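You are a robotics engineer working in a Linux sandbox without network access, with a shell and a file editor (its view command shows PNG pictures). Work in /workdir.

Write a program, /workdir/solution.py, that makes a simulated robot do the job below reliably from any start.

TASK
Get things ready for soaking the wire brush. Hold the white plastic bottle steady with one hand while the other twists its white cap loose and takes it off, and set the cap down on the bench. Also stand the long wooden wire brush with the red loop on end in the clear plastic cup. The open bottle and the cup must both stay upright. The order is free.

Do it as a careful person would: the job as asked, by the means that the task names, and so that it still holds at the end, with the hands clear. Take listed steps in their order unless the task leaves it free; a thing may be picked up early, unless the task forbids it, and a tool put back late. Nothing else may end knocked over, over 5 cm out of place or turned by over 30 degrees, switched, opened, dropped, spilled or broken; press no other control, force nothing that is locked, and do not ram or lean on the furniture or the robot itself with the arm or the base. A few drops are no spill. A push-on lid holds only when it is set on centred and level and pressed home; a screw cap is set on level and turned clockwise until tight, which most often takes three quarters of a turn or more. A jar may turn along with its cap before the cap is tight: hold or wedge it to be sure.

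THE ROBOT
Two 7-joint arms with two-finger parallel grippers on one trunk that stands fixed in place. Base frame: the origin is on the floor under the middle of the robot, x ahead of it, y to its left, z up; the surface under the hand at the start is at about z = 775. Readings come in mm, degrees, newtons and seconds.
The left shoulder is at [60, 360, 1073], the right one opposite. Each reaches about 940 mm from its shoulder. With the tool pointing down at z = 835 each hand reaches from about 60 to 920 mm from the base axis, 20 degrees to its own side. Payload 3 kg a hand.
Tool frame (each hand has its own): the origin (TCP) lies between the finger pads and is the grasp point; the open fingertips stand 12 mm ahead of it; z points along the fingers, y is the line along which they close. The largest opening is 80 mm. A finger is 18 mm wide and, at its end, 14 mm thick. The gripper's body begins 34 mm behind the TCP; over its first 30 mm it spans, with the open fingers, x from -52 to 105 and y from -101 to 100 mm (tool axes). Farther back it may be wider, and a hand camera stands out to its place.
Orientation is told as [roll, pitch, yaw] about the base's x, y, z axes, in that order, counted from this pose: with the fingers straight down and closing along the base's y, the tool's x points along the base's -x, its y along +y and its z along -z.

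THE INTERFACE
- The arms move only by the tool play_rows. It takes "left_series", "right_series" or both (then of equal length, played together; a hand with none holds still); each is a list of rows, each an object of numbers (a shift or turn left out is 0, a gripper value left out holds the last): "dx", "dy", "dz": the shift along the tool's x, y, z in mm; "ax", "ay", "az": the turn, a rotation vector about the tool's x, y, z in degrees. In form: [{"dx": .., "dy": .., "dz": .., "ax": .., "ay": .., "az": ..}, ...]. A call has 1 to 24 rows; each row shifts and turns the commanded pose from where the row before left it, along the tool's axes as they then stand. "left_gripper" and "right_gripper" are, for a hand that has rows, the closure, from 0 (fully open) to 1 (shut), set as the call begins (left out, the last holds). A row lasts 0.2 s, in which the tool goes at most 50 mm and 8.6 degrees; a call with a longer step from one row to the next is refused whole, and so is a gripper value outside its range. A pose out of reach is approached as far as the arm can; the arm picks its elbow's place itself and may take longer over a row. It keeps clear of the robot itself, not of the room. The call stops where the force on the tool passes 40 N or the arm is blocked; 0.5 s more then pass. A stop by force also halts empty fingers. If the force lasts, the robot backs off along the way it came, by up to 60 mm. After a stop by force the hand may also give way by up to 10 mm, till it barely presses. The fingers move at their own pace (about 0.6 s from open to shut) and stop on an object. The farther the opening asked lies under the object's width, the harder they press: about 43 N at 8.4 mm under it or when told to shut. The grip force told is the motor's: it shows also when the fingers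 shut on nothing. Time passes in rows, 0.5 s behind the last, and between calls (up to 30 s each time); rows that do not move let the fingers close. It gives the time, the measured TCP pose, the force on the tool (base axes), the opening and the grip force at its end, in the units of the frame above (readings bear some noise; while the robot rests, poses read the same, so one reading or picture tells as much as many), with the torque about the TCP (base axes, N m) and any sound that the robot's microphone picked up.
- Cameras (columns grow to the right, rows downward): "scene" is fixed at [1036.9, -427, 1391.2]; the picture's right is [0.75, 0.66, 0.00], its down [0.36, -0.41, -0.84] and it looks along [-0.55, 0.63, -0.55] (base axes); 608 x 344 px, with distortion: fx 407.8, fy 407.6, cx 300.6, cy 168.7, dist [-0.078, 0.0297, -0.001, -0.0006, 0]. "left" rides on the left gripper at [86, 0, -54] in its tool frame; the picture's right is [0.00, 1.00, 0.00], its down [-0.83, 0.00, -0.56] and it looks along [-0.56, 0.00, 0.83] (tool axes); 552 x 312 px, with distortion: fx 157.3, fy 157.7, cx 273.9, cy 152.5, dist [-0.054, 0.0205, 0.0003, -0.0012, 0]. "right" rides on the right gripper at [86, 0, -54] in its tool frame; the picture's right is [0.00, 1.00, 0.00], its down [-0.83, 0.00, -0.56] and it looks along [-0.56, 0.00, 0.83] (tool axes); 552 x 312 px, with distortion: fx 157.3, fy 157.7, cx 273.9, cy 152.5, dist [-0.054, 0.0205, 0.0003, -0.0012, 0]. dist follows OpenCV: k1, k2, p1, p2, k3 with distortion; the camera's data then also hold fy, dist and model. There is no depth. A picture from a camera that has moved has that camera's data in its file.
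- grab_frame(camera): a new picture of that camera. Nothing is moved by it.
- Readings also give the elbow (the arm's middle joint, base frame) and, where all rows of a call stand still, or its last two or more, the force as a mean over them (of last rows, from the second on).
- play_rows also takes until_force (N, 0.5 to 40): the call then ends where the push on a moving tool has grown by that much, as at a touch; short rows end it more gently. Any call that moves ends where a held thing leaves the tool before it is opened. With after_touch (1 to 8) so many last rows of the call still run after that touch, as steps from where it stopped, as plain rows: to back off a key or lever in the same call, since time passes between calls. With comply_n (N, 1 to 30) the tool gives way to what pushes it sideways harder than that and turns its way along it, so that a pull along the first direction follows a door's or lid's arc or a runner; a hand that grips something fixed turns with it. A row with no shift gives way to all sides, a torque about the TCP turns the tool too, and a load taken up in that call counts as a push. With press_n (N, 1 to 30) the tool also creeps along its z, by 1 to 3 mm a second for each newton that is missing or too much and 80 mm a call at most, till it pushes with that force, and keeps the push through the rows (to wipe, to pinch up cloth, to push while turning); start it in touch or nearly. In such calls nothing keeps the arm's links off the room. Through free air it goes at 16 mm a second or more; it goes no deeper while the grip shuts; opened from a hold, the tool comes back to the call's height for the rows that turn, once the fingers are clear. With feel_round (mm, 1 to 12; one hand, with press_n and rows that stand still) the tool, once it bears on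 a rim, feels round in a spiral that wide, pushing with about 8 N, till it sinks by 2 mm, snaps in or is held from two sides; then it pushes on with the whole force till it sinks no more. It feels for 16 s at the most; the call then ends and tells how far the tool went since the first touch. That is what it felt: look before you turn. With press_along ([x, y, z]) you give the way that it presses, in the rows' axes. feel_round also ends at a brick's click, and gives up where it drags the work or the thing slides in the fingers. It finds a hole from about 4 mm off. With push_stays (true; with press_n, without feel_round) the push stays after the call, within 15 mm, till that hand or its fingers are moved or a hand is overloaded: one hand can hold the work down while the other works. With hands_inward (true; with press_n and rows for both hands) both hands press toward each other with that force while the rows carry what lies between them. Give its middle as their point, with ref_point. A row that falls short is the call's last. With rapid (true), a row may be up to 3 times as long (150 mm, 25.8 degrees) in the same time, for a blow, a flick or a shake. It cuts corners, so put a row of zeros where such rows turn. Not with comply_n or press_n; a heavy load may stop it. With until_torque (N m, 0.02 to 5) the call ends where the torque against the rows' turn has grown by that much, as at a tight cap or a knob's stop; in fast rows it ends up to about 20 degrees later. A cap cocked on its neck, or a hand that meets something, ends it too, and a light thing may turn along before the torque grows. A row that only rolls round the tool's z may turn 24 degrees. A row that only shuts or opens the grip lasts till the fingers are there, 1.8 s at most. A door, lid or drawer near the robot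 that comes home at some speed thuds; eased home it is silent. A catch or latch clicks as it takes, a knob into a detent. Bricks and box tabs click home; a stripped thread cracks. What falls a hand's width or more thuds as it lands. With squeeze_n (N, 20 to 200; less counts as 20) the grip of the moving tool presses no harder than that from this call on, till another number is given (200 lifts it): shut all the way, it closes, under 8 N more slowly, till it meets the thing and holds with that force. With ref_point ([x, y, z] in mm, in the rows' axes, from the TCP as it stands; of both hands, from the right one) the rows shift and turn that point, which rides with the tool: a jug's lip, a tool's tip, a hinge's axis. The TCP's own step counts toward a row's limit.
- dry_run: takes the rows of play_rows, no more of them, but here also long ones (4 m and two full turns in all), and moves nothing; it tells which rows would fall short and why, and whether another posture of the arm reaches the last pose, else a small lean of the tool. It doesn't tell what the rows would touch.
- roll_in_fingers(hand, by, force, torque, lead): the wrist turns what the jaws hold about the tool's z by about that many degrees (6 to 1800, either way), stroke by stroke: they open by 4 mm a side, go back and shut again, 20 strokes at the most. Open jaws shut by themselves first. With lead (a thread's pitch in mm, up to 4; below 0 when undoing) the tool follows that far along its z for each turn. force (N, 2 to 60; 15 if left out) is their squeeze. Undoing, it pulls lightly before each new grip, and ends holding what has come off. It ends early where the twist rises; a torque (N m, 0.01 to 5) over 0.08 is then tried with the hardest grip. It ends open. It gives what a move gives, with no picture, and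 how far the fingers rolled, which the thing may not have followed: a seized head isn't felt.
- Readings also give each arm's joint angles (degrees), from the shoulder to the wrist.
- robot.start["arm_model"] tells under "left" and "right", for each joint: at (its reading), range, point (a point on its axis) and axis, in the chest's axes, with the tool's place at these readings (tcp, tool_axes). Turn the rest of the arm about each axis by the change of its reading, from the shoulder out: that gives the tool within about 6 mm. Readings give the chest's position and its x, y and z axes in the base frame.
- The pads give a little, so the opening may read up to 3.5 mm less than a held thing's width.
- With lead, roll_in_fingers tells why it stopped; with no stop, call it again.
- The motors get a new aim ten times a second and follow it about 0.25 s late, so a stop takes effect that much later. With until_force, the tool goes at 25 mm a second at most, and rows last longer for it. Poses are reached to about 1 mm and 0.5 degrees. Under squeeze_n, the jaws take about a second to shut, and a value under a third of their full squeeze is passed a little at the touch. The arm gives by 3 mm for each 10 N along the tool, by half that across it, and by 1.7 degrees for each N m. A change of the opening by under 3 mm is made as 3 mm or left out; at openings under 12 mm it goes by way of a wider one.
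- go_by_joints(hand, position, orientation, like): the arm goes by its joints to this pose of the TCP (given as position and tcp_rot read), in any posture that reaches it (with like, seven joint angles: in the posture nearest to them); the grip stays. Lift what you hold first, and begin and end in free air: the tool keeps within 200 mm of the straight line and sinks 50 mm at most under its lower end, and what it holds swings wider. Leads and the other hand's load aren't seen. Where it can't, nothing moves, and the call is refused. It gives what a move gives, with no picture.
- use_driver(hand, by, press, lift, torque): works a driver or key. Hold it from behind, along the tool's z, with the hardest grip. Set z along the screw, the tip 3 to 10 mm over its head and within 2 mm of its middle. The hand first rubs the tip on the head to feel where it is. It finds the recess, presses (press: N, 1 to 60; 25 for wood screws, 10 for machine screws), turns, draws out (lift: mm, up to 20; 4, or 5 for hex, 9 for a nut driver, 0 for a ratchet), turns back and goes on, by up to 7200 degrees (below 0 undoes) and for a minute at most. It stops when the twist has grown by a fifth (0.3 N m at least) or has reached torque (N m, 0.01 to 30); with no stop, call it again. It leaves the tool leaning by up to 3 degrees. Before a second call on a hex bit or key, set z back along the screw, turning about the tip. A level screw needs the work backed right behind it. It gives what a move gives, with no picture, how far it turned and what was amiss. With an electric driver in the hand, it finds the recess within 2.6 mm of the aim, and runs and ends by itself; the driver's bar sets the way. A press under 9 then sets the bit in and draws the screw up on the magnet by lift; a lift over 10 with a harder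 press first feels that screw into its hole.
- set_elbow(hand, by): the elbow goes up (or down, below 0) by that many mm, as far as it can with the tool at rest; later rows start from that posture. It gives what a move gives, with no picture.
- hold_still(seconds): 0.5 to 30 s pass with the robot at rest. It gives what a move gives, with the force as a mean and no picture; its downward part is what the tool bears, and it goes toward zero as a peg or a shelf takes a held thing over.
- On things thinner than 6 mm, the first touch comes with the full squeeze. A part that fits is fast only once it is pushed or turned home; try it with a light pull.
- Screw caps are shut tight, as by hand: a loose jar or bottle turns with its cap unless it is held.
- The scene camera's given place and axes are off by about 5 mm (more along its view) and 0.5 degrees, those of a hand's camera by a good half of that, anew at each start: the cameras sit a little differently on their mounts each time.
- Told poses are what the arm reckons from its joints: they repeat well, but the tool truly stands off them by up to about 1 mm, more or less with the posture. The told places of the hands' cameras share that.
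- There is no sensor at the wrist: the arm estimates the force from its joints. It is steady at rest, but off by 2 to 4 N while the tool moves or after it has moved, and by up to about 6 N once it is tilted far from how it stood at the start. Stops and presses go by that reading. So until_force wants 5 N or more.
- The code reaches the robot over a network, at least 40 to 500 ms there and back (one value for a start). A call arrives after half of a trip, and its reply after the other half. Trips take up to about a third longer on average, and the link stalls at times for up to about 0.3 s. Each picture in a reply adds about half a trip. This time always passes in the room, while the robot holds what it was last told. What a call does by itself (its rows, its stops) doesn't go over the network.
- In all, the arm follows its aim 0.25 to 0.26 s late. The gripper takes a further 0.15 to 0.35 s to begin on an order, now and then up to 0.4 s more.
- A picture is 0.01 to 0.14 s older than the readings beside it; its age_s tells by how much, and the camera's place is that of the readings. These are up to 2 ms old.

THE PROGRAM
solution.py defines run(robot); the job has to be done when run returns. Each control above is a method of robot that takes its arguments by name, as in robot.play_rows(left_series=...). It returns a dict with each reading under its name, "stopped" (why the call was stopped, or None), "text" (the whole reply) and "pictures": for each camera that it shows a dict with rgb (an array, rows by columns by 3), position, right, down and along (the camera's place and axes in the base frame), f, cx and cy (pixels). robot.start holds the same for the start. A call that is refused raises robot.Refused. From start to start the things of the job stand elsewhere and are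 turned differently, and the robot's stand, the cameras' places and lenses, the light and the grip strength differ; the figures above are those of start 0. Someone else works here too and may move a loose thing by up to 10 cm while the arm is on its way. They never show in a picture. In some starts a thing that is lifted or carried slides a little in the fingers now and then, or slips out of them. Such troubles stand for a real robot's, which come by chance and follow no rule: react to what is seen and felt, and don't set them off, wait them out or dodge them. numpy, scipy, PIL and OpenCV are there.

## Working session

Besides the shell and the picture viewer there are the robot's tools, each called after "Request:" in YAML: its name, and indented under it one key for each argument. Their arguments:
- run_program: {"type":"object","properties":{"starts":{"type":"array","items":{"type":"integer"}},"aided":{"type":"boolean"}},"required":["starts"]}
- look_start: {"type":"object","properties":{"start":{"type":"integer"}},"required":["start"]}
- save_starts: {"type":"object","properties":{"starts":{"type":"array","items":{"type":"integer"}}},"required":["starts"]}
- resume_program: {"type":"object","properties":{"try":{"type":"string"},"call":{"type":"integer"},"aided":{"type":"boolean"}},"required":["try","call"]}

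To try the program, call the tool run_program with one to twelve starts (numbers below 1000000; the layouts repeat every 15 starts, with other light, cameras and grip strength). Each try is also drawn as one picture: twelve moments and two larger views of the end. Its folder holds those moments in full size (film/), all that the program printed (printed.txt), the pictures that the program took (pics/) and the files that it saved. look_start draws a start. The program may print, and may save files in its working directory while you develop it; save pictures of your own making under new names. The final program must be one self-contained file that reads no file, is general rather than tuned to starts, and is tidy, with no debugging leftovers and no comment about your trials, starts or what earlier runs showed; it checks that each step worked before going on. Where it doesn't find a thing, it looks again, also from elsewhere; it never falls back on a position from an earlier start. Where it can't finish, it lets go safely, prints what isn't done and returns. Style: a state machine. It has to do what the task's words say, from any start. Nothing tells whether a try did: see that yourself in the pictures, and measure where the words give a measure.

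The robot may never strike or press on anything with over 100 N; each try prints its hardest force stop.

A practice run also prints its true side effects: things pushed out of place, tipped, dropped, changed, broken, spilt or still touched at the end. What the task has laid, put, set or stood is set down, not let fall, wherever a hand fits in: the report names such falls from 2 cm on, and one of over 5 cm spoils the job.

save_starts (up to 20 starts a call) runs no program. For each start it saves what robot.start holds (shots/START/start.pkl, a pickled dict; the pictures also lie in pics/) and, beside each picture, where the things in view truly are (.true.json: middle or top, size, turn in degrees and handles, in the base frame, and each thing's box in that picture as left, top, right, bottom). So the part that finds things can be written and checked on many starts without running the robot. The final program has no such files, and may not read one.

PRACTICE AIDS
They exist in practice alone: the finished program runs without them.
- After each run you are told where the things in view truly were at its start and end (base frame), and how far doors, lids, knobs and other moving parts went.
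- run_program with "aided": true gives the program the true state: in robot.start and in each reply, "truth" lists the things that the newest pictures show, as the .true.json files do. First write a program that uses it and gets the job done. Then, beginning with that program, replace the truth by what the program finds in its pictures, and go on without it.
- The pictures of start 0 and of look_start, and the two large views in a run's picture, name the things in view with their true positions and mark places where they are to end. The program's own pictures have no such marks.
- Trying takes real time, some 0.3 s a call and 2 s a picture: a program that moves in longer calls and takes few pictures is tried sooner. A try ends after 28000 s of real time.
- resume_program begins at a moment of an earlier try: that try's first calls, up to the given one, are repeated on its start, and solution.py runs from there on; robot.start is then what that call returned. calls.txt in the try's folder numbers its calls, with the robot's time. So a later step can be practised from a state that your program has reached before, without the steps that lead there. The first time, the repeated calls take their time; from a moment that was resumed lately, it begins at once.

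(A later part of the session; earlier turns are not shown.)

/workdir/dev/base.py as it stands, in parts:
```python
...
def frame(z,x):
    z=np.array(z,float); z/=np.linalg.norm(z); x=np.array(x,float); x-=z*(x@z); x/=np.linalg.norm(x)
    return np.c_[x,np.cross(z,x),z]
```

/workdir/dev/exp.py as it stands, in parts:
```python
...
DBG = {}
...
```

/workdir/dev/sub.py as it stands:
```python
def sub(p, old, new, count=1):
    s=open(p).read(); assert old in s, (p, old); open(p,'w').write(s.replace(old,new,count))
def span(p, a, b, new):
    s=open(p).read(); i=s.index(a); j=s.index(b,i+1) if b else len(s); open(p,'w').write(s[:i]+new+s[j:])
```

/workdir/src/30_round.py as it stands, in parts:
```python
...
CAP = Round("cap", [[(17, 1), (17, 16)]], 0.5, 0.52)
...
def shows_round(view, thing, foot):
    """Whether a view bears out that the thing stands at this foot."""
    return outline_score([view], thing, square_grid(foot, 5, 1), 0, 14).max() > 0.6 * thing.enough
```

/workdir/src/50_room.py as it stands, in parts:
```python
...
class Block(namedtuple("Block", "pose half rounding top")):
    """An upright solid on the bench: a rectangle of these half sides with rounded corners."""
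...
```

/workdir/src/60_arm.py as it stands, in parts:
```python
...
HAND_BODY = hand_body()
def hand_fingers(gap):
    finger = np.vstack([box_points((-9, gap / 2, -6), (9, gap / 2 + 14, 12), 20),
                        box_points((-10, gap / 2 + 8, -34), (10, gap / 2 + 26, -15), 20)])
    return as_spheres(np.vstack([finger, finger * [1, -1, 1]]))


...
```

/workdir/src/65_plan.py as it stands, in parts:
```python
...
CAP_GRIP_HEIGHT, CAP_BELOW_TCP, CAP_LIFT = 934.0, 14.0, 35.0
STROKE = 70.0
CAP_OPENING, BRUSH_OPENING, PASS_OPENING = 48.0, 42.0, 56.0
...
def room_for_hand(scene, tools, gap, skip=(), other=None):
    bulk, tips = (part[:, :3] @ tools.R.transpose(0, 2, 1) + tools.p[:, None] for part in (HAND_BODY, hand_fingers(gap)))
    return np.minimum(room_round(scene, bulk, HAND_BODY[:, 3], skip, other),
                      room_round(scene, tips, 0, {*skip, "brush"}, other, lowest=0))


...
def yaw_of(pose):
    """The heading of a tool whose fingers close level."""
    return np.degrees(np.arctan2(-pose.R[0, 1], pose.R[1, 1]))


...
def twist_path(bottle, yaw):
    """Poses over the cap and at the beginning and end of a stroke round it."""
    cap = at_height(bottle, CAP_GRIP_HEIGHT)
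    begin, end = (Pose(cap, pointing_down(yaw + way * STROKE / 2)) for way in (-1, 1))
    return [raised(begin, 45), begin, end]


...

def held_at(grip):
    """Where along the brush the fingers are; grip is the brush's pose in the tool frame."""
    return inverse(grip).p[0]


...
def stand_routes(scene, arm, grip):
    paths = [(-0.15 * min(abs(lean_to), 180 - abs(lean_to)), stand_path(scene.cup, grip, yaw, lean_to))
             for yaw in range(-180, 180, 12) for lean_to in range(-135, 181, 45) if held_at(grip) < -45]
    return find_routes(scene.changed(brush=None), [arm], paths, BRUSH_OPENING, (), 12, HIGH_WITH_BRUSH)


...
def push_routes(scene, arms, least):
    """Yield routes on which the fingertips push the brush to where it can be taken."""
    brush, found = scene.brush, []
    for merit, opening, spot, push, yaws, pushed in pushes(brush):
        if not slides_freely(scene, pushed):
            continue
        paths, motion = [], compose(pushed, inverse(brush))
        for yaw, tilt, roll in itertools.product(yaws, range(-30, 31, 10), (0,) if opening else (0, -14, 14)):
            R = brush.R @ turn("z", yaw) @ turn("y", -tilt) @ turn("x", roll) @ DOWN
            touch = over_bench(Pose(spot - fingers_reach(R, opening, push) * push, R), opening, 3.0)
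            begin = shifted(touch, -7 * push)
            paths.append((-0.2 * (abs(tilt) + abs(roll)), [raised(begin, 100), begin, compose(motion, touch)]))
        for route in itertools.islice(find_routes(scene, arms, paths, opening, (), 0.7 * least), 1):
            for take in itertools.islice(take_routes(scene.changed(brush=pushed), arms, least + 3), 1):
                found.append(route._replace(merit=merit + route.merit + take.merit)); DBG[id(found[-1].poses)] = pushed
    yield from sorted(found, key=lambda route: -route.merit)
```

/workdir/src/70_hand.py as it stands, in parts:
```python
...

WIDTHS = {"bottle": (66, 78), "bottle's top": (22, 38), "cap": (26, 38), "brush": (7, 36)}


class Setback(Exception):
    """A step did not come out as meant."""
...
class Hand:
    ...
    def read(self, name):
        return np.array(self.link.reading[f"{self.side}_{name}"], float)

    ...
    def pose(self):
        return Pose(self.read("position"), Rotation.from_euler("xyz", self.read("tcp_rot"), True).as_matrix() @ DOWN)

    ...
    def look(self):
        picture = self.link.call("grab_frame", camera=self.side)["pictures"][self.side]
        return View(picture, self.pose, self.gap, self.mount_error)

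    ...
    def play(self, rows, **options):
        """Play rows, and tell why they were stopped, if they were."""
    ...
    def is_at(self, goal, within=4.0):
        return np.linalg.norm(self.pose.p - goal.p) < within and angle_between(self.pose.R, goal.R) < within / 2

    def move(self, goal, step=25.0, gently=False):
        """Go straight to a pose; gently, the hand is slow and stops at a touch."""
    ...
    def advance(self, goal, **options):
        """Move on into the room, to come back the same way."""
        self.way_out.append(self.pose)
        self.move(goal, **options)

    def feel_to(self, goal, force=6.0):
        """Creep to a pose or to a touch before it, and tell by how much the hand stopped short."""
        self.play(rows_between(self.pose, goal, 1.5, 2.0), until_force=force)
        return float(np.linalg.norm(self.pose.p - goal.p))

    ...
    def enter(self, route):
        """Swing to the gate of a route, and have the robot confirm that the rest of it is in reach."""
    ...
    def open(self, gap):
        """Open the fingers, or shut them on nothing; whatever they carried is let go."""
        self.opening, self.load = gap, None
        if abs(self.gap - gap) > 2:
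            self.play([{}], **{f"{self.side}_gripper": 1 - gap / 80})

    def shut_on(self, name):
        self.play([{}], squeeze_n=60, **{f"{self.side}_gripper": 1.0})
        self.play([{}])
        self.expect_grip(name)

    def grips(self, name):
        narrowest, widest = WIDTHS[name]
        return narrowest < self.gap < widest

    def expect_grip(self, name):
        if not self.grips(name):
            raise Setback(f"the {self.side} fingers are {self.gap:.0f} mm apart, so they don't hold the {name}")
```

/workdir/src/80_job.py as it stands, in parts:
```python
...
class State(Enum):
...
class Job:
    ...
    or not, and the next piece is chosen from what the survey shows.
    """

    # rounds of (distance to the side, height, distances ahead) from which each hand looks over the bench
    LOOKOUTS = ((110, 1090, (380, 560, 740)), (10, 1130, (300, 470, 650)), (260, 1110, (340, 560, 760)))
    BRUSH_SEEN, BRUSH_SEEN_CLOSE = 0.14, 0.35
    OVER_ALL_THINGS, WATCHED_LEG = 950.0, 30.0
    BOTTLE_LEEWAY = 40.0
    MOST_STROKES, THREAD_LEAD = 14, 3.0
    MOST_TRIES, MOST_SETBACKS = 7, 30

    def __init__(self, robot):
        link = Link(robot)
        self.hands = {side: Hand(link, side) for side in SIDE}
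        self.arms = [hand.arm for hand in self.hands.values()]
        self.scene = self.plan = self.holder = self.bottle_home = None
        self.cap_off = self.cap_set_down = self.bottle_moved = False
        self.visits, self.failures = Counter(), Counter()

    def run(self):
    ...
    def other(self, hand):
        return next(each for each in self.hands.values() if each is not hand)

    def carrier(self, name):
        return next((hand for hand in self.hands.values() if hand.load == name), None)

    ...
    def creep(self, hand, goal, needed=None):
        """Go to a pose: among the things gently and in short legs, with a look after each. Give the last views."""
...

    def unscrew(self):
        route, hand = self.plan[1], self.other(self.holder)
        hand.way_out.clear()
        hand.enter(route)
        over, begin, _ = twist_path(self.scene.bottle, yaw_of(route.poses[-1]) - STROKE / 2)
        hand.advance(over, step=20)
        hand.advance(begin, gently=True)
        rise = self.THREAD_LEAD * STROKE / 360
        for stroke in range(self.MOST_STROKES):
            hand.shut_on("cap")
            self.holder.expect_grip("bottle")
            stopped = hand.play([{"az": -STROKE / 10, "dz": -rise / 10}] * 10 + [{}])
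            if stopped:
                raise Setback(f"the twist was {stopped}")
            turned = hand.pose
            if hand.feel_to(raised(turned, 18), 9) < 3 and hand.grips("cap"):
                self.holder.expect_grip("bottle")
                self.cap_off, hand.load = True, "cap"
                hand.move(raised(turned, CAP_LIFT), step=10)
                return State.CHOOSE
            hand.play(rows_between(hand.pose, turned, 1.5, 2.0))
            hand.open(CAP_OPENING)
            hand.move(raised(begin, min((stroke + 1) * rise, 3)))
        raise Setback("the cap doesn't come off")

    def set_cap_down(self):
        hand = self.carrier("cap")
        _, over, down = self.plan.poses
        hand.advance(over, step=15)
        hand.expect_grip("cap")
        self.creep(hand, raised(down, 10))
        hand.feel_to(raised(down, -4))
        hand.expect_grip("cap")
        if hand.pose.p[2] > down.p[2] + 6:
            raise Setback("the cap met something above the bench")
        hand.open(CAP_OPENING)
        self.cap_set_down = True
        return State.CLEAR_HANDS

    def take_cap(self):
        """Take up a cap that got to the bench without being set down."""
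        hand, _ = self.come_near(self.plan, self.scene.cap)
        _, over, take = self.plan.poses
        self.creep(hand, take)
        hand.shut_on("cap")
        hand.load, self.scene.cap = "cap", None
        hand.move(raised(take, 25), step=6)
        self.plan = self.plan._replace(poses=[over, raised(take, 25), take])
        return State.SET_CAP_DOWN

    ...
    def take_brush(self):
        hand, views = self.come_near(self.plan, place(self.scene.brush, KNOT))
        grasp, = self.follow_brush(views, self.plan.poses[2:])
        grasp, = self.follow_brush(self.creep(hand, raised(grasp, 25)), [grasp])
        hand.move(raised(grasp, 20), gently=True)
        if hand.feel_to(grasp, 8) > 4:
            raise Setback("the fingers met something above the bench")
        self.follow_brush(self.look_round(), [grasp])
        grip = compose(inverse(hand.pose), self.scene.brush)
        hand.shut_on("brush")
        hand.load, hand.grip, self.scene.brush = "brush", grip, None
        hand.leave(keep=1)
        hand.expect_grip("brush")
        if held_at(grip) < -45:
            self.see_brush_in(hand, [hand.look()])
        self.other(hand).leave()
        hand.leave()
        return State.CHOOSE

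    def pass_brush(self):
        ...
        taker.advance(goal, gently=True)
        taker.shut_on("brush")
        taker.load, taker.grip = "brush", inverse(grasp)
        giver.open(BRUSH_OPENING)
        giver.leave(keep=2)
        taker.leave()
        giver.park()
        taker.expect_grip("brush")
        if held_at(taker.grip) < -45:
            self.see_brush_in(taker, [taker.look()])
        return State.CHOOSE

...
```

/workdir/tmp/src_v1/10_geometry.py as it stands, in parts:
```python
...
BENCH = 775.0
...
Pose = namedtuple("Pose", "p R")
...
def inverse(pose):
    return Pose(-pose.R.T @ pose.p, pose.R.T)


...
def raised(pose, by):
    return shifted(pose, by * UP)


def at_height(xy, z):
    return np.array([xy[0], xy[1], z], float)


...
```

```bash
cd /workdir && cat src/10_geometry.py src/20_view.py src/30_round.py src/40_brush.py
```

```text
"""Open the white bottle with two hands and stand the wire brush in the clear cup.

Units are mm, degrees and newtons; places are in the robot's base frame.
"""
import itertools
from collections import Counter, namedtuple
from enum import Enum, auto

import cv2
import numpy as np
from scipy import ndimage
from scipy.interpolate import CubicSpline
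from scipy.spatial import cKDTree
from scipy.spatial.transform import Rotation

BENCH = 775.0
BENCH_MIDDLE, BENCH_SPAN = np.array([660.0, 0.0, BENCH]), 400  # the square that is searched
UP = np.array([0.0, 0.0, 1.0])
DOWN = np.diag([-1.0, 1.0, -1.0])  # tool axes with the fingers straight down
TRUNK_RADIUS = 40.0
SIDE = {"left": 1, "right": -1}


# ---------------------------------------------------------------- geometry

Pose = namedtuple("Pose", "p R")


def turn(axis, degrees):
    """Rotation matrices about a unit vector, or about "x", "y" or "z"."""
    if isinstance(axis, str):
        axis = np.eye(3)["xyz".index(axis)]
    return Rotation.from_rotvec(np.radians(np.asarray(degrees, float))[..., None] * axis).as_matrix()


def angle_between(Ra, Rb):
    return np.degrees(Rotation.from_matrix(Ra.T @ Rb).magnitude())


def place(pose, points):
    return np.asarray(points, float) @ pose.R.T + pose.p


def compose(a, b):
    return Pose(place(a, b.p), a.R @ b.R)


def inverse(pose):
    return Pose(-pose.R.T @ pose.p, pose.R.T)


def shifted(pose, by):
    return Pose(pose.p + by, pose.R)


def raised(pose, by):
    return shifted(pose, by * UP)


def at_height(xy, z):
    return np.array([xy[0], xy[1], z], float)


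def heading(degrees):
    return turn("z", degrees)[..., 0]


def distance(a, b):
    return float(np.linalg.norm(np.asarray(a)[:2] - np.asarray(b)[:2]))


def ring(radius, z, count=48):
    return radius * heading(np.linspace(0, 360, count, endpoint=False)) + z * UP


def box_points(low, high, step):
    """Points on the faces of a box."""
    axes = [np.linspace(a, b, max(2, int(np.ceil((b - a) / step)) + 1)) for a, b in zip(low, high)]
    grid = np.stack(np.meshgrid(*axes, indexing="ij"), -1).reshape(-1, 3)
    return grid[(np.isclose(grid, low) | np.isclose(grid, high)).any(1)]


# ---------------------------------------------------------------- pictures

def blur(image, sigma):
    return cv2.GaussianBlur(image, (0, 0), sigma)


def ramp(value, low, high):
    return np.clip((value - low) / (high - low), 0, 1).astype(np.float32)


def sample(image, uv):
    """Bilinear values of an image at any array of pixel places."""
    flat = np.asarray(uv, np.float32).reshape(-1, 2)
    count = len(flat)
    flat = np.pad(flat, ((0, -count % 1024), (0, 0))).reshape(-1, 1024, 2)
    values = cv2.remap(image, flat, None, cv2.INTER_LINEAR, borderMode=cv2.BORDER_CONSTANT)
    return values.reshape(-1, *image.shape[2:])[:count].reshape(uv.shape[:-1] + image.shape[2:])


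def convex_mask(shape, corners):
    """A mask of the convex hull of these (column, row) places."""
    mask = np.zeros(shape, np.uint8)
    if len(corners):
        hull = cv2.convexHull(np.round(np.clip(corners, -1e4, 1e4) * 8).astype(np.int32))
        cv2.fillConvexPoly(mask, hull, 1, shift=3)
    return mask > 0


class View:
    """A picture, its camera and the colour cues drawn from it."""

    def __init__(self, picture, tool=None, gap=None, mount_error=np.zeros(3)):
        self.tool, self.gap = tool, gap
        self.origin = np.array(picture["position"], float)
        self.axes = Rotation.from_matrix([picture[k] for k in ("right", "down", "along")]).as_matrix()
        self.focal = np.array([picture["f"], picture.get("fy", picture["f"])])
        self.centre = np.array([picture["cx"], picture["cy"]])
        self.dist = np.array(picture.get("dist", np.zeros(5)), float)
        self.log_rgb = np.log(blur(np.asarray(picture["rgb"], np.float32), 0.6) + 12)
        self.light = self.log_rgb.mean(2)
        self.open = np.ones(self.light.shape, np.float32)
        if tool is not None:
            self.origin = self.origin + tool.R @ mount_error
            self._mask_hand()
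        self.open[:2] = self.open[-2:] = self.open[:, :2] = self.open[:, -2:] = 0
        self._read_colours()

    def _mask_hand(self):
        half = self.gap / 2
        parts = [((-20, -95, -60), (21, 95, -33))]
        for s in (1, -1):
            parts += [((-10, s * half, -7), (10, s * (half + 15), 13)),
                      ((-11, s * (half + 8), -34), (11, s * (half + 28), -5))]
        for a, b in parts:
            uv = self.project(place(self.tool, box_points(np.minimum(a, b), np.maximum(a, b), 12)))
            self.open[convex_mask(self.open.shape, uv)] = 0

    def hide(self, spheres):
        """Leave out what these spheres (x, y, z, radius) cover; those of no radius outline one body."""
        balls, body = spheres[spheres[:, 3] > 0], spheres[spheres[:, 3] == 0, :3]
        round_shape = np.vstack([ring(1, 0, 8), ring(0.7, 0.7, 6), ring(0.7, -0.7, 6), UP, -UP])
        for points in [ball[:3] + (ball[3] + 5) * round_shape for ball in balls] + [body]:
            ahead = (points - self.origin) @ self.axes[2] > 20
            self.open[convex_mask(self.open.shape, self.project(points[ahead]))] = 0

    def _read_colours(self):
        """Cues are judged against the wood in the same picture, which cancels the light."""
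        r, g, b = self.log_rgb.transpose(2, 0, 1)
        warmth, rosy = r - b, r - g
        wood = (warmth > 0.3) & (warmth < 1.1) & (rosy > 0.15 * warmth) & (rosy < 0.55 * warmth)
        wood &= (self.open > 0) & (self.light > np.percentile(self.light, 50))
        wood_warmth = np.percentile(warmth[wood], 65) if wood.sum() > 500 else 0.6
        wood_light = np.median(self.light[wood]) if wood.sum() > 500 else 5.1
        self.warmth = warmth / wood_warmth
        self.shade = self.light - wood_light
        tint = 3 * (g - 0.55 * r - 0.45 * b)
        self.pallor = 1 - np.sqrt(self.warmth ** 2 + tint ** 2 + np.minimum(self.shade + 0.1, 0) ** 2)
        self.pallor = np.maximum(self.pallor, -0.2).astype(np.float32)
        self.white = ramp(self.pallor, 0.5, 0.75)
        self.dark = ramp(self.shade, -0.5, -0.8)
        self.red = ramp(rosy - 0.3 * np.maximum(g - b, 0), 0.2, 0.6)
        self.yellow = ramp(g - b - 1.5 * np.abs(rosy), 0.3, 0.7)
        self.wood = (ramp(self.warmth, 0.5, 0.65) * ramp(self.shade, -0.8, -0.6)
                     * (1 - self.red) * (1 - self.yellow))

    def detail(self, points):
        """Pixels to the mm at these points."""
        return self.focal[0] / np.maximum(np.linalg.norm(points - self.origin, axis=-1), 50)

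    def project(self, points):
        q = (np.asarray(points, float) - self.origin) @ self.axes.T
        x, y = (np.clip(q[..., i] / np.maximum(q[..., 2], 1.0), -4, 4) for i in (0, 1))
        k1, k2, p1, p2, k3 = self.dist
        r2 = x * x + y * y
        gain = 1 + r2 * (k1 + r2 * (k2 + r2 * k3))
        u = x * gain + 2 * p1 * x * y + p2 * (r2 + 2 * x * x)
        v = y * gain + p1 * (r2 + 2 * y * y) + 2 * p2 * x * y
        return np.stack([u, v], -1) * self.focal + self.centre

    def covered_by(self, blocks):
        """A mask of the pixels that show any of these blocks."""
        mask = np.zeros(self.open.shape, bool)
        for block in blocks:
            mask |= convex_mask(mask.shape, self.project(block.corners()))
        return mask

    def read(self, cue, points):
        """A cue at these points, and whether the camera has them in its picture."""
        uv = self.project(points)
        return sample(getattr(self, cue), uv), sample(self.open, uv) > 0.99


def find_mount_error(views):
    """How far a hand camera sits off its told place, from the dark pads on the white fingers."""
    along = np.linspace(0.1, 0.9, 9)[:, None]
    corner, tip, heel = np.array([[9.6, 8.7, -5.5], [9.6, 8.7, 12.0], [-7.9, 8.7, -5.5]])
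    seam = np.vstack([corner + along * (tip - corner), corner + along * (heel - corner)])

    def contrast(errors):
        total = 0
        for view, s in itertools.product(views, (1, -1)):
            points = (seam + [0, view.gap / 2, 0]) * [1, s, 1] - errors[:, None]
            uv = view.project(place(view.tool, points))
            bright = np.exp(view.light)
            outer, inner = (sample(bright, uv + [k * s * 1.5, 0]) for k in (1, -1))
            total = total + ((outer - inner) / (np.mean(outer + inner, 1, keepdims=True) + 20)).mean(1)
        return total / (2 * len(views))

    best = np.zeros(3)
    for span, count in ((7.0, 21), (1.0, 11), (0.25, 11)):
        steps = np.linspace(-span, span, count)
        errors = best + np.array(list(itertools.product(steps, repeat=3)))
        scores = contrast(errors)
        best = errors[scores.argmax()]
    return best, scores.max()


def mean_cue(views, cue, points):
    """A cue at these points, averaged over the views that show them; near views count more."""
    total = weights = 0
    for view in views:
        values, seen = view.read(cue, points)
        weight = seen * view.detail(points) ** 2
        total, weights = total + weight * values, weights + weight
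    return (total / (weights + 0.01)).astype(np.float32)

# ---------------------------------------------------------------- finding round things

# parts: convex profiles as (radius, height over the foot); contrast: its pallor against the bench;
# enough: the outline score from which it counts as found
Round = namedtuple("Round", "name parts contrast enough")
BOTTLE_BODY = [(37.5, 1), (37.5, 97), (14, 137)]
BOTTLE = Round("bottle", [BOTTLE_BODY, [(17, 145), (17, 161)]], 0.5, 0.38)
OPEN_BOTTLE = Round("bottle", [BOTTLE_BODY, [(14, 143), (14, 158)]], 0.5, 0.38)
CUP = Round("cup", [[(29, 1), (39, 110)]], 0.2, 0.42)
CAP = Round("cap", [[(17, 1), (17, 16)]], 0.5, 0.52)
CANISTER_LID = Round("canister", [[(22.5, 42), (22.5, 52)]], 0.5, 0.22)


def outline(view, feet, profile, per_leg):
    """Closed pixel outlines of a convex round body that stands on each of these feet."""
    radius, height = np.array(profile, float).T
    away = view.origin - feet
    reach = np.hypot(away[:, :1], away[:, 1:2]) + 1e-6
    over = away[:, 2:] - height
    slope = -np.diff(radius) / np.diff(height)
    graze = np.arccos(np.clip((radius[:-1] - slope * over[:, :-1]) / reach, -1, 1))
    corners = np.hstack([np.pi * (over[:, :1] < 0), graze, np.pi * (over[:, -1:] > 0)])
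    nodes = np.arange(2 * len(radius))
    steps = np.linspace(0, nodes[-1], nodes[-1] * per_leg + 1)
    blend = np.maximum(1 - np.abs(np.r_[steps[:0:-1], steps] - nodes[:, None]), 0)
    angle = np.repeat(corners, 2, 1)[:, 1:-1] @ blend * np.r_[-np.ones(len(steps) - 1), np.ones(len(steps))]
    angle += np.arctan2(away[:, 1:2], away[:, :1])
    r, z = np.repeat(radius, 2) @ blend, np.repeat(height, 2) @ blend
    return view.project(feet[:, None] + np.stack([r * np.cos(angle), r * np.sin(angle), z + 0 * angle], -1))


def outline_score(views, thing, feet, spread, per_leg):
    """How well the thing's outline parts pale from less pale, about 0 to 1, at each foot."""
    found = seen = 0
    for view in views:
        gap = np.maximum(spread * view.detail(feet + 60 * UP), 1.3)
        uv = np.concatenate([np.stack([o[:, :-1], o[:, 1:]]) for o in
                             (outline(view, feet, part, per_leg) for part in thing.parts)], 2)
        middle, edge = uv.mean(0), uv[1] - uv[0]
        length = np.linalg.norm(edge, axis=-1) + 1e-6
        outward = edge[..., ::-1] * [-1, 1] * (gap[:, None] / length)[..., None]
        step = sample(view.pallor, middle - outward) - sample(view.pallor, middle + outward)
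        weight = length / length.sum(1, keepdims=True) * (sample(view.open, middle + outward) > 0.99)
        found = found + (weight * np.tanh(step / thing.contrast)).sum(1)
        seen = seen + weight.sum(1)
    return found / (seen + 0.3)


def square_grid(centre, span, step):
    steps = np.arange(-span, span + step / 2, step)
    return centre + np.array([(x, y, 0) for x in steps for y in steps])


def refine_round(views, thing, foot):
    for span, step, spread in ((10, 2.5, 3.5), (3, 0.75, 0), (1, 0.25, 0)):
        feet = square_grid(foot, span, step)
        scores = outline_score(views, thing, feet, spread, 14)
        foot = feet[scores.argmax()]
    return foot, scores.max()


def peaks(points, scores, count, apart):
    """Indices of the best points that keep a distance from each other."""
    scores, picked = scores.copy(), []
    while len(picked) < count and np.isfinite(scores).any():
        picked.append(scores.argmax())
        scores[np.linalg.norm(points - points[picked[-1]], axis=1) < apart] = -np.inf
    return picked


def find_round(views, thing, feet):
    """The foot point of a round thing that stands near any of these, or None."""
    if not len(feet):
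        return None
    scores = outline_score(views, thing, feet, 7, 6)
    foot, score = max((refine_round(views, thing, feet[i]) for i in peaks(feet, scores, 4, 25)), key=lambda f: f[1])
    return foot if score > thing.enough else None


def shows_round(view, thing, foot):
    """Whether a view bears out that the thing stands at this foot."""
    return outline_score([view], thing, square_grid(foot, 5, 1), 0, 14).max() > 0.6 * thing.enough

# ---------------------------------------------------------------- finding the brush

# The brush's own frame: x runs from its middle to the bristle end, z is up as it lies.
BRUSH_TIP = np.array([104.0, -5.0, 7.0])
KNOT = np.array([-24.6, 12.1, 15.0])
LABEL = np.array([4.0, 3.4, 13.0])
LOOP = CubicSpline(np.arange(11), [
    (-30.7, 8.8, 15.8), (-45.9, 2.8, 15.8), (-62, 1.5, 15.3), (-74.8, 1.3, 14.2), (-83.3, 1.3, 13.8),
    (-90.2, -2.6, 11.8), (-91, -11.2, 7.5), (-80, -16.6, 4.5), (-64.1, -15.4, 7.3), (-49, -7.9, 14),
    (-29.8, 6.3, 14.9)])
BRUSH_SHAPE = np.vstack([box_points((-104, -6, 1), (104, 8, 13), 16), box_points((45, -21, 1), (95, -6, 13), 25),
                         LOOP(np.arange(11)), KNOT + ring(6, 3, 4)])


def brush_marks():
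    """For each colour cue, points on the brush that show it (weight over 0) or don't."""
    t = np.linspace(0, 10, 41)
    cord, beside = LOOP(t), np.cross(LOOP(t, 1), UP)
    beside *= 6 / np.linalg.norm(beside, axis=1, keepdims=True)
    red = np.vstack([cord, KNOT + ring(3.5, 0, 8)])
    bare = np.vstack([cord + beside, cord - beside, KNOT + ring(10, 0, 12)])
    bare = bare[cKDTree(red[:, :2]).query(bare[:, :2])[0] > 5.5]
    yellow = LABEL + [(x, y, 0) for x in (-7, -3.5, 0, 3.5, 7) for y in (-3.5, 0, 3.5)]
    border = LABEL + np.array([(x, y, 0) for x in (-7, 0, 7) for y in (-8, 8)]
                              + [(x, y, 0) for x in (-12, 12) for y in (-3.5, 0, 3.5)])

    def weighted(inside, outside, share):
        return np.vstack([inside, outside]), share * np.r_[np.full(len(inside), 1 / len(inside)),
                                                           np.full(len(outside), -0.7 / len(outside))]

    return {"red": weighted(red, bare, 0.65), "yellow": weighted(yellow, border, 0.35)}


BRUSH_MARKS = brush_marks()


def fit_brush(views, guess, pivot, scatter):
    """The brush pose near a guess that best shows its red loop and yellow label, and its score.

    scatter is how far it may be off, as shifts along and turns about its axes through pivot.
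    """
    random = np.random.default_rng(0)
    scatter = np.array(scatter, float)
    mean, shape = np.zeros(6), np.eye(6)
    for softness in (3, 3, 2, 2, 1.5, 1, 0.5, 0.5, 0, 0, 0, 0):
        tries = mean + np.vstack([np.zeros(6), random.normal(size=(900, 6))]) @ shape.T
        R = guess.R @ Rotation.from_rotvec(tries[:, 3:] * scatter[3:], degrees=True).as_matrix()
        p = place(guess, pivot + tries[:, :3] * scatter[:3]) - R @ pivot
        found = seen = 0
        for view, (cue, (points, weights)) in itertools.product(views, BRUSH_MARKS.items()):
            uv = view.project(points @ R.transpose(0, 2, 1) + p[:, None])
            detail = view.detail(place(guess, KNOT))
            picture = blur(getattr(view, cue) * view.open, max(softness * detail, 0.4))
            found = found + detail ** 2 * sample(picture, uv) @ weights
            seen = seen + detail ** 2 * (0.1 + sample(view.open, uv[0])) @ np.maximum(weights, 0)
        scores = found / seen
        order = np.argsort(0.004 * scores.max() * (tries ** 2).sum(1) - scores)[:50]
        mean = tries[order].mean(0)
        shape = np.linalg.cholesky(0.7 * np.cov(tries[order].T) + 0.3 * shape @ shape.T)
    return Pose(p[order[0]], R[order[0]]), scores[order[0]]


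def find_brush(views, room):
    """The best pose of the brush lying on the bench, and its score."""
    step, pivot = 3.0, np.array([-40.0, 0, 13])
    cells = square_grid(BENCH_MIDDLE + pivot[2] * UP, BENCH_SPAN + 60, step)
    size = int(round(np.sqrt(len(cells))))
    plans = {cue: blur(mean_cue(views, cue, cells).reshape(size, size), 0.7) for cue in BRUSH_MARKS}
    yaws = np.arange(0, 360, 6)
    scores = np.zeros((len(yaws), size, size), np.float32)
    for (i, yaw), (cue, (points, weights)) in itertools.product(enumerate(yaws), BRUSH_MARKS.items()):
        pattern = np.zeros((45, 45), np.float32)
        spots = np.round((points - pivot) @ turn("z", yaw).T / step).astype(int) + 22
        np.add.at(pattern, (spots[:, 0], spots[:, 1]), weights)
        scores[i] += cv2.filter2D(plans[cue], -1, pattern, borderType=cv2.BORDER_CONSTANT)
    best_yaw = yaws[scores.argmax(0).ravel()]
    lying_low = np.all([room.top(cells + along * heading(best_yaw)) < BENCH + 50 for along in (-40, 40, 110)], 0)
    fits = []
    for i in peaks(cells, scores.max(0).ravel() * lying_low, 3, 30):
        R = turn("z", best_yaw[i])
        fits.append(fit_brush(views, Pose(cells[i] - R @ pivot, R), pivot, (4, 4, 0, 0, 0, 5)))
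    return max(fits, key=lambda fit: fit[1])


def loop_shows_over(views, cup):
    """Whether there is a place in the air over the cup's rim that all views but one at most show red."""
    points = np.vstack([square_grid(at_height(cup, z), 78, 3) for z in range(894, 966, 3)])
    red, seen = np.array([view.read("red", points) for view in views]).transpose(1, 0, 2)
    agreeing = ((red > 0.5) * seen).sum(0)
    return bool(((agreeing >= 3) & (agreeing >= seen.sum(0) - 1)).sum() > 15)
```

```bash
cd /workdir && cat src/50_room.py; cat dev/build.sh dev/hook.py dev/sub.py dev/lg.py; cat tmp/plan_all.py
```

```text
# ---------------------------------------------------------------- what stands in the way

class Block(namedtuple("Block", "pose half rounding top")):
    """An upright solid on the bench: a rectangle of these half sides with rounded corners."""

    def corners(self):
        way = heading(np.arange(7.5, 360, 15))
        rim = place(self.pose, np.sign(way) * (np.r_[self.half, 0] - self.rounding) + self.rounding * way)
        return np.vstack([rim * [1, 1, 0] + z * UP for z in (BENCH, self.top)])

    def gap(self, points):
        """How far these points are from it in the plan."""
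        out = np.abs((points - self.pose.p) @ self.pose.R)[..., :2] - self.half + self.rounding
        return np.maximum(np.linalg.norm(np.maximum(out, 0), axis=-1) - self.rounding, 0)


def cylinder(foot, radius, top):
    return Block(Pose(at_height(foot, 0), np.eye(3)), np.array([radius, radius]), radius, top)


class Room:
    """A map of what stands on the bench, apart from the things of the job."""

    CELL = 5.0
    CORNER = np.array([150.0, -650.0, BENCH])
    SHAPE = (200, 260, 50)
    SPOOL_TOP, CANISTER_TOP, LID_TOP = 841.0, 827.0, 917.0
    # blocks round the middle of the dryer's lid (x from, x to, half width, top): its looks, and what to keep out of
    DRYER_LOOKS = ((-115, 119, 108, 917), (-119, 138, 119, 835), (110, 160, 119, 821), (140, 174, 119, 802),
                   (110, 160, 44, 890))
    DRYER_BULK = ((-129, 130, 126, 917), (110, 183, 127, 841), (110, 164, 48, 895))

    def __init__(self, views):
        self.views = views
        index = np.stack(np.meshgrid(*map(np.arange, self.SHAPE[:2]), [0], indexing="ij"), -1)[:, :, 0]
        self.cells = self.CORNER + self.CELL * index
        wood = ndimage.binary_opening(mean_cue(views, "wood", self.cells) > 0.5, np.ones((8, 8)))
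        self.bench = convex_mask(self.SHAPE[:2], np.argwhere(wood)[:, ::-1])
        self.blocks = self._dryer() + self._spools()
        self.height = self._heights(self.blocks)
        self.open_bench = (self.bench & (self.height == BENCH)).astype(np.float32)
        self.field = self.free = None

    def finish(self, things):
        """Add the small clutter; things are the blocks that the job's own things take up."""
        self.blocks += self._canisters(things)
        clutter = self._carve(self.blocks + things)
        self.height = np.maximum(self._heights(self.blocks), clutter)
        levels = BENCH + self.CELL * np.arange(self.SHAPE[2], dtype=np.float32)
        solid = clutter[..., None] > levels + 0.5
        self.field = ndimage.distance_transform_edt(~solid).astype(np.float32) * self.CELL - self.CELL / 2
        for block in self.blocks:
            gap = block.gap(self.cells).astype(np.float32)[..., None]
            self.field = np.minimum(self.field, np.hypot(gap, np.maximum(levels - block.top, 0)))
        for view in self.views:
            view.bare = np.maximum(view.wood, ndimage.binary_dilation(view.covered_by(things), iterations=2))
        bare = ndimage.binary_closing(mean_cue(self.views, "bare", self.cells) > 0.4, np.ones((3, 3)))
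        self.free = ndimage.distance_transform_edt(bare & self.bench & (self.height == BENCH)) * self.CELL

    def free_feet(self, centre=BENCH_MIDDLE, span=BENCH_SPAN, beside=None):
        """Places round a centre, on the bench and outside the dryer and the spools, where a thing may stand."""
        feet = square_grid(at_height(centre, BENCH), span, 8)
        feet = feet[self._look_up(self.open_bench, feet) > 0.5]
        return feet if beside is None else feet[np.linalg.norm(feet - beside, axis=1) > 52]

    def top(self, points):
        return self._look_up(self.height, points)

    def bare_round(self, points):
        """How far the bench is bare round these points."""
        return self._look_up(self.free, points)

    def clearance(self, points):
        return self._look_up(self.field, points)

    def _look_up(self, table, points):
        index = np.moveaxis((points - self.CORNER) / self.CELL, -1, 0)[:table.ndim]
        return ndimage.map_coordinates(table, index, order=1, mode="nearest")

    def _heights(self, blocks):
        height = np.full(self.SHAPE[:2], BENCH)
        for block in blocks:
            height = np.maximum(height, (block.gap(self.cells) == 0) * block.top)
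        return height

    def _level(self, z):
        return self.cells + (z - BENCH) * UP

    def _in_all(self, cue, z, wanted=True):
        """Cells of a level where no view speaks against the cue, or against its absence."""
        values, seen = np.array([view.read(cue, self._level(z)) for view in self.views]).transpose(1, 0, 2, 3)
        return (((values > 0.5) == wanted) | (seen == 0)).all(0) & (seen.sum(0) > 0)

    @staticmethod
    def _blocks_at(sizes, rounding, x, y, yaw):
        R = turn("z", yaw)
        return [Block(Pose(R[:, 0] * (low + high) / 2 + [x, y, 0], R), np.array([(high - low) / 2, half]), rounding, top)
                for low, high, half, top in sizes]

    def _dryer(self):
        """The dryer is found by its big dark lid, and then fitted by its outline against the wood."""
        lid = (self._in_all("wood", self.LID_TOP, wanted=False) & self.bench).astype(np.float32)
        offsets = np.moveaxis(np.mgrid[-42:43, -42:43], 0, -1) * self.CELL
        fits = []
        for yaw in np.arange(-44, 45, 2):
            reach = np.abs(offsets @ turn("z", yaw)[:2, :2]).max(-1)
            inside, outside = reach < 116, (reach > 116) & (reach < 140)
            scores = cv2.filter2D(lid, -1, inside / inside.sum() - 0.5 * outside / outside.sum())
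            fits.append((scores.max(), yaw, scores.argmax()))
        score, yaw, cell = max(fits)
        if score < 0.5:
            return []
        warm = [ramp(view.warmth, 0.2, 0.8) for view in self.views]
        edges = [(blur(cue, 4) - cue) * cv2.erode(view.open, np.ones((11, 11))) for view, cue in zip(self.views, warm)]

        def fit(where):
            blocks = self._blocks_at(self.DRYER_LOOKS, 14, *where)
            return sum(edge[view.covered_by(blocks)].sum() for view, edge in zip(self.views, edges))

        best = np.r_[self.cells.reshape(-1, 3)[cell, :2], yaw]
        for step, way in itertools.product((4, 2, 1), np.diag([1, 1, 0.4])):
            best = max((best + k * step * way for k in range(-3, 4)), key=fit)
        return self._blocks_at(self.DRYER_BULK, 3, *best)

    def _discs(self, inner, outer, radius, apart):
        """Places of the discs of this radius where one cue lies inside another."""
        reach = np.hypot(*np.mgrid[-12:13, -12:13]) * self.CELL
        disc, rim = reach < radius - 4, (reach > radius + 6) & (reach < radius + 18)
        inside, outside = (cv2.filter2D(cue, -1, k / k.sum()) for cue, k in ((inner, disc), (outer, rim)))
        scores = np.where(self.bench & (inside > 0.6) & (outside > 0.6), inside + outside, -np.inf)
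        points = self.cells.reshape(-1, 3)
        return points[peaks(points, scores.ravel(), 16, apart)]

    def _spools(self):
        hub, card = (mean_cue(self.views, cue, self._level(self.SPOOL_TOP)) for cue in ("dark", "wood"))
        return [cylinder(foot, 101, self.SPOOL_TOP) for foot in self._discs(hub, card, 27, 175)]

    def _canisters(self, things):
        white = self._in_all("white", self.CANISTER_TOP).astype(np.float32)
        fits = [refine_round(self.views, CANISTER_LID, foot) for foot in self._discs(white, 1 - white, 22, 42)
                if all(block.gap(foot) > 12 for block in self.blocks + things)]
        return [cylinder(foot, 23, self.CANISTER_TOP) for foot, score in fits if score > CANISTER_LID.enough]

    def _carve(self, blocks):
        """Heights of whatever hides the wood from every camera and is none of these blocks."""
        unknown = [view.open * ~ndimage.binary_dilation(view.covered_by(blocks), iterations=3) for view in self.views]
        height = np.full(self.SHAPE[:2], BENCH)
        standing = ndimage.binary_erosion(self.bench, iterations=3)
        for z in np.arange(BENCH + 4, 855, 8):
            witnesses = sum(sample(mask, view.project(self._level(z))) for view, mask in zip(self.views, unknown))
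            standing &= self._in_all("wood", z, wanted=False) & (witnesses > 1.5)
            height[standing] = z + 4
        return ndimage.grey_dilation(ndimage.grey_opening(height, 2), 3)


class Scene:
    """The room and where the things of the job are; a thing that is nowhere on the bench is None."""

    def __init__(self, room, bottle=None, cup=None, brush=None, cap=None, brush_in_cup=False):
        self.room, self.bottle, self.cup, self.brush, self.cap = room, bottle, cup, brush, cap
        self.brush_in_cup = brush_in_cup

    def changed(self, **places):
        return Scene(**{**vars(self), **places})

    def differs_from(self, other):
        """Whether a thing that both scenes hold is clearly elsewhere."""
        mine, theirs = ([scene.bottle, scene.cup, scene.brush and scene.brush.p] for scene in (self, other))
        return any(a is not None and b is not None and distance(a, b) > 15 for a, b in zip(mine, theirs))

    def _posts(self):
        """Upright cylinders: name, foot, radius, bottom, top."""
        posts = [("bottle", self.bottle, *size) for size in ((38, BENCH, 885), (28, 885, 905), (18, 905, 937))]
        posts += [("cup", self.cup, *size) for size in ((34, BENCH, 820), (40, 820, 886))]
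        posts += [("cup", self.cup, 75, 886, 990)] * self.brush_in_cup + [("cap", self.cap, 18, BENCH, 792)]
        return [post for post in posts if post[1] is not None]

    def blocks(self):
        brush = [] if self.brush is None else [Block(shifted(self.brush, -5 * self.brush.R[:, 1]),
                                                     np.array([105, 17]), 8, BENCH + 21)]
        return brush + [cylinder(foot, radius, top) for _, foot, radius, _, top in self._posts()]

    def clearance(self, points, skip=()):
        """How far these points are from everything but the bench top and the things named in skip."""
        gaps = [self.room.clearance(points), np.hypot(points[..., 0], points[..., 1]) - TRUNK_RADIUS]
        for name, foot, radius, bottom, top in self._posts():
            if name not in skip:
                out = np.linalg.norm((points - foot)[..., :2], axis=-1) - radius
                gaps.append(np.hypot(np.maximum(out, 0), points[..., 2] - np.clip(points[..., 2], bottom, top)))
        if self.brush is not None and "brush" not in skip:
            local = (points - self.brush.p) @ self.brush.R
            gaps.append(np.linalg.norm(np.maximum(np.abs(local - [0, 0, 10]) - [104, 20, 11], 0), axis=-1))
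        return np.minimum.reduce(gaps)
#!/bin/bash
# build.sh [extra files...]
cd /workdir; cat src/*.py "$@" > solution.py; python -m py_compile solution.py && wc -l solution.py; rm -rf __pycache__

# ---- dev only
import pickle, time
np.set_printoptions(suppress=True, precision=1, linewidth=200)
TRUTH = {}
_call = Link.call
_n = [0]
_state = ['']
LOG = open('log.txt', 'w')
def log(*a): print(*a, file=LOG, flush=True)
def _hooked(self, control, **a):
    for t in self.robot.start.get('truth') or []: TRUTH.setdefault(t['name'], t)
    r = _call(self, control, **a)
    for t in r.get('truth') or []: TRUTH[t['name']] = t
    if control == 'grab_frame':
        _n[0] += 1
        pickle.dump(dict(pic=r['pictures'][a['camera']], truth=dict(TRUTH), cam=a['camera'], state=_state[0],
                         read={k: v for k, v in self.reading.items() if k not in ('pictures', 'truth')}),
                    open(f"shot_{_n[0]:03d}_{a['camera']}.pkl", 'wb'))
        log('   shot', _n[0], a['camera'])
    elif 'left_position' in r:
        h = a.get('hand') or ('left' if 'left_series' in a else 'right')
        log(f"   {r['clock']:.0f}s {control} {h} {np.array(r[h+'_position'])} F={np.array(r[h+'_contact_force'])} gap={r[h+'_finger_gap']} {'G' if 'until_force' in a else ''} {(r['stopped'] or '')[:60]}")
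    return r
Link.call = _hooked
def _wrap_state(name):
    f = getattr(Job, name)
    def g(self):
        _state[0] = name; t = time.process_time()
        log('==', name)
        try: return f(self)
        except Setback as e: log('!!', e); raise
        finally:
            log('   cpu', round(time.process_time() - t, 1))
            if name == 'survey' and self.scene:
                s = self.scene
                log('scene', s.bottle, s.cup, s.cap, s.brush and (s.brush.p, round(direction(s.brush))), s.brush_in_cup)
                log('truth', *[TRUTH[k]['centre'] for k in ('isopropyl bottle', 'rinse cup', 'isopropyl bottle cap', 'brass brush') if k in TRUTH])
            if name not in ('survey', 'choose', 'clear_hands', 'prepare', 'finish'): print(name, end=' ')
    setattr(Job, name, g)
for _s in State: _wrap_state(_s.name.lower())
def _wrap_fn(name, show):
    f = globals()[name]
    def g(*a, **k):
        r = f(*a, **k); log('   ', name, show(a, r)); return r
    globals()[name] = g
_fr = find_round
def find_round(views, thing, feet):
    r = _fr(views, thing._replace(enough=-9), feet)
    if r is None: return None
    sc = outline_score(views, thing, r[None], 0, 14)[0]
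    log('    round', thing.name, r[:2], f'{sc:.2f}', [round(float(outline_score([v], thing, square_grid(r, 5, 1), 0, 14).max()), 2) for v in views] if len(views) < 3 else '')
    return r if sc > thing.enough else None
_wrap_fn('fit_brush', lambda a, r: f"{r[0].p} score {r[1]:.2f} centre {place(r[0],[0,0,11])} truth {TRUTH.get('brass brush',{}).get('centre')} turn {Rotation.from_matrix(a[1].R.T@r[0].R).as_rotvec(degrees=True)} tipshift {place(r[0],BRUSH_TIP)-place(a[1],BRUSH_TIP)}")
_enter = Hand.enter
def _e(self, route):
    log('   route', self.side, f'merit {route.merit:.0f}', [p.p for p in route.poses], 'yaw', round(yaw_of(route.poses[-1])), 'q', route.postures[-1]); _enter(self, route)
Hand.enter = _e
_shut = Hand.shut_on
def _s(self, name):
    log('   q', self.posture); _shut(self, name)
Hand.shut_on = _s
def direction(b): return np.degrees(np.arctan2(b.R[1,0],b.R[0,0]))
def sub(p, old, new, count=1):
    s=open(p).read(); assert old in s, (p, old); open(p,'w').write(s.replace(old,new,count))
def span(p, a, b, new):
    s=open(p).read(); i=s.index(a); j=s.index(b,i+1) if b else len(s); open(p,'w').write(s[:i]+new+s[j:])
import sys,re
# lg.py run [states...]: the log without the survey's moves
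want=sys.argv[2:]; st=''
for l in open(sys.argv[1]+'/log.txt'):
    l=l.rstrip()
    if l.startswith('=='): st=l[3:]
    if want and st not in want and not l.startswith(('!!','scene','truth')): continue
    if st in('survey','prepare','clear_hands','choose') and not want and (re.match(r'\s+(\d+s|shot|cpu)',l)): continue
    l=re.sub(r'array\(|\)|play_rows | +(?=[\],])','',l); l=re.sub(r'\[ +','[',l); l=re.sub(r' +',' ',l)
    print(l[:230])
DBG={}
exec(open('/workdir/dev/data.py').read()); exec(open('/workdir/dev/layouts.py').read())
def first(g):
    return next(iter(g),None)
def brush_plan(sc,out):
    for step in range(3):
      t=time.time()
      for least in (14,9,5):
        r=first(take_routes(sc,ARMS,least))
        if r:
            g=compose(inverse(r.poses[-1]),sc.brush); arm=r.arm
            out.append(f"  take({least}) [{time.time()-t:.1f}s] s={held_at(g):.0f} {desc(r)}")
            s=first(stand_routes(sc,arm,g))
            if s: out.append(f'  stand {desc(s._replace(poses=s.poses[:-1]))}'); return True
            tk=next(a for a in ARMS if a is not arm); o,k=first(pass_plans(sc,arm,tk,g))
            g=compose(inverse(k.poses[-1]),compose(o.poses[-1],g)); arm=tk
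            s=first(stand_routes(sc,arm,g))
            out.append(f"  pass m={o.merit:.0f},{k.merit:.0f} stand {desc(s._replace(poses=s.poses[:-1]))}"); return True
        kind='push'; r=first(push_routes(sc,ARMS,least))
        if r:
            b=DBG[id(r.poses)]
            out.append(f"  {kind}({least}) op={r.opening} [{time.time()-t:.1f}s] {(b.p-sc.brush.p).round()} {angle_between(b.R,sc.brush.R):.0f}deg {desc(r)}"); sc=sc.changed(brush=b); break
      else:
        out.append(f"  NONE [{time.time()-t:.1f}s]"); return False
def bottle_plan(sc,out):
    t=time.time(); home=sc.bottle
    p=first(opening_plans(sc,ARMS,home,10))
    if not p:
        m=first(room_making_routes(sc,ARMS,home))
        if m:
            to=at_height(m.poses[-1].p,BENCH); out.append(f"  move {distance(to,home):.0f} to {to[:2]}"); sc=sc.changed(bottle=to); p=first(opening_plans(sc,ARMS,home,10))
        else: p=first(opening_plans(sc,ARMS,home,4)); out.append('  tight')
    if not p: out.append('  NO OPENING'); return sc
    hold,tw=p; c=first(cap_routes(sc,tw.arm,raised(tw.poses[-1],CAP_LIFT),tw.postures[-1],hold.arm.spheres(hold.postures[-1],76),home))
    out.append(f"  hold [{time.time()-t:.1f}s] {desc(hold)} cap {c.poses[-1].p[:2]}")
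    sc=sc.changed(cap=at_height(c.poses[-1].p,BENCH))
    if distance(sc.bottle,home)>40:
        m=first(homing_routes(sc,ARMS,home)); out.append(f"  home {m and desc(m)}"); sc=sc.changed(bottle=home)
    return sc
if __name__=='__main__':
  for k in map(int,sys.argv[1:]):
    sc=ideal_scene(k); out=[f"== {k} {LAY[k]}"]; sc=bottle_plan(sc,out); brush_plan(sc,out)
    print('\n'.join(out),flush=True)
```

```bash
cd /workdir && cat dev/data.py | head -30 && cat > tmp/ed1.py <<'EOF'
exec(open('dev/sub.py').read())
P='src/65_plan.py'; J='src/80_job.py'; H='src/70_hand.py'; R='src/50_room.py'
sub(P,'; DBG[id(found[-1].poses)] = pushed','')
sub(P,'''    bulk, tips = (part[:, :3] @ tools.R.transpose(0, 2, 1) + tools.p[:, None] for part in (HAND_BODY, hand_fingers(gap)))
''','''    bulk, tips = (part[:, :3] @ tools.R.transpose(0, 2, 1) + tools.p[:, None]
                  for part in (HAND_BODY, hand_fingers(gap)))
''')
sub(R,'''        return [Block(Pose(R[:, 0] * (low + high) / 2 + [x, y, 0], R), np.array([(high - low) / 2, half]), rounding, top)
                for low, high, half, top in sizes]''','''        return [Block(Pose(R[:, 0] * (low + high) / 2 + [x, y, 0], R), np.array([(high - low) / 2, half]),
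                      rounding, top) for low, high, half, top in sizes]''')
sub(H,'''WIDTHS = {"bottle": (66, 78), "bottle's top": (22, 38), "cap": (26, 38), "brush": (7, 36)}''',
'''WIDTHS = {"bottle": (66, 78), "bottle's top": (22, 38), "cap": (26, 38),
          "brush": (7, 36), "brush with its loop": (24.8, 30)}''')
sub(J,'''    MOST_STROKES, THREAD_LEAD = 14, 3.0
''','''    MOST_STROKES, THREAD_LEAD, SHORTEST_THREAD = 14, 3.0, 270.0
''')
sub(J,'''        self.cap_off = self.cap_set_down = self.bottle_moved = False
''','''        self.cap_off = self.cap_set_down = self.bottle_moved = False
        self.cap_turned = 0.0
''')
span(J,'    def unscrew(self):','    def take_cap(self):','''    def unscrew(self):
        """Twist stroke by stroke; once the cap may be free, try after each whether it lifts off."""
        route, hand, held = self.plan[1], self.other(self.holder), self.holder.pose
        hand.way_out.clear()
        hand.enter(route)
        over, begin, _ = twist_path(self.scene.bottle, yaw_of(route.poses[-1]) - STROKE / 2)
        hand.advance(over, step=20)
        hand.advance(begin, gently=True)
        rise = self.THREAD_LEAD * STROKE / 360
        for stroke in range(self.MOST_STROKES):
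            hand.shut_on("cap")
            self.holder.expect_grip("bottle")
            stopped = hand.play([{"az": -STROKE / 10, "dz": -rise / 10}] * 10 + [{}])
            if stopped:
                raise Setback(f"the twist was {stopped}")
            self.cap_turned += STROKE
            turned = hand.pose
            if self.cap_turned > self.SHORTEST_THREAD and hand.feel_to(raised(turned, 18), 9) < 3 and hand.grips("cap"):
                self.holder.expect_grip("bottle")
                self.cap_off, hand.load = True, "cap"
                hand.move(raised(turned, CAP_LIFT), step=10)
                return State.CHOOSE
            hand.open(CAP_OPENING)
            if not self.holder.is_at(held, 2):
                self.holder.move(held, step=2)
            hand.move(raised(begin, min((stroke + 1) * rise, 3)))
        raise Setback("the cap doesn't come off")

    def set_cap_down(self):
        hand = self.carrier("cap")
        _, over, down = self.plan.poses
        hand.advance(over, step=15)
        hand.expect_grip("cap")
        self.creep(hand, raised(down, 10))
        hand.feel_to(raised(down, -4))
        hand.expect_grip("cap")
        if hand.pose.p[2] > down.p[2] + 6:
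            raise Setback("the cap met something above the bench")
        hand.open(CAP_OPENING)
        self.cap_set_down = True
        hand.move(raised(down, 18), gently=True)
        if not shows_round(self.look(hand), CAP, at_height(down.p, BENCH)):
            hand.shut_on("cap")
            self.cap_set_down, hand.load = False, "cap"
            raise Setback("the cap clings to the fingers")
        return State.CLEAR_HANDS

''')
sub(J,'''        hand.shut_on("brush")
        hand.load, hand.grip, self.scene.brush = "brush", grip, None
''','''        hand.shut_on("brush with its loop" if by_loop_end(grip) else "brush")
        hand.load, hand.grip, self.scene.brush = "brush", grip, None
''')
s=open(J).read().replace('held_at(grip) < -45','by_loop_end(grip)').replace('held_at(taker.grip) < -45','by_loop_end(taker.grip)'); open(J,'w').write(s)
sub(P,'''def held_at(grip):
    """Where along the brush the fingers are; grip is the brush's pose in the tool frame."""
    return inverse(grip).p[0]
''','''def by_loop_end(grip):
    """Whether the fingers are at the loop end of the brush; grip is the brush's pose in the tool frame."""
    return inverse(grip).p[0] < -45
''')
sub(P,'if held_at(grip) < -45]','if by_loop_end(grip)]')
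EOF
python tmp/ed1.py; grep -n held_at src/*.py; awk 'length>120{print FILENAME": "FNR}' src/*.py
```

```text
import glob,pickle,json,sys,time,re
import numpy as np
for f in sorted(glob.glob('/workdir/src/[1-8]*.py')): exec(compile(open(f).read(),f,'exec'))
HANDS=('left','right')
np.set_printoptions(suppress=True,precision=1,linewidth=170)
def tool_of(r,h): return Pose(np.array(r[h+'_position'],float),Rotation.from_euler('xyz',r[h+'_tcp_rot'],degrees=True).as_matrix()@DOWN)
def mk(d,err=np.zeros(3)):
    h=d['cam']
    v=View(d['pic']) if h=='scene' else View(d['pic'],tool_of(d['read'],h),d['read'][h+'_finger_gap'],err)
    v.cam=h; v.truth=d['truth']; v.rgb=d['pic']['rgb']; v.d=d
    return v
def run_views(run,calib=True):
    ds=[pickle.load(open(f,'rb')) for f in sorted(glob.glob(run+'/shot_*.pkl'))]
    err={'scene':None}
    for h in HANDS:
        vs=[mk(d) for d in ds if d['cam']==h and d['read'][h+'_finger_gap']>70][:3]
        err[h]=find_mount_error(vs)[0] if vs and calib else np.zeros(3)
    return [mk(d,err[d['cam']]) for d in ds],err
def save(f,rgb): cv2.imwrite(f,np.ascontiguousarray(np.clip(rgb,0,255).astype(np.uint8)[...,::-1]))
def brush_truth(t):
    t=t['brass brush']; return Pose(at_height(t['centre'],BENCH),turn('z',t['yaw']+90))
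def direction(b): return np.degrees(np.arctan2(b.R[1,0],b.R[0,0]))
```

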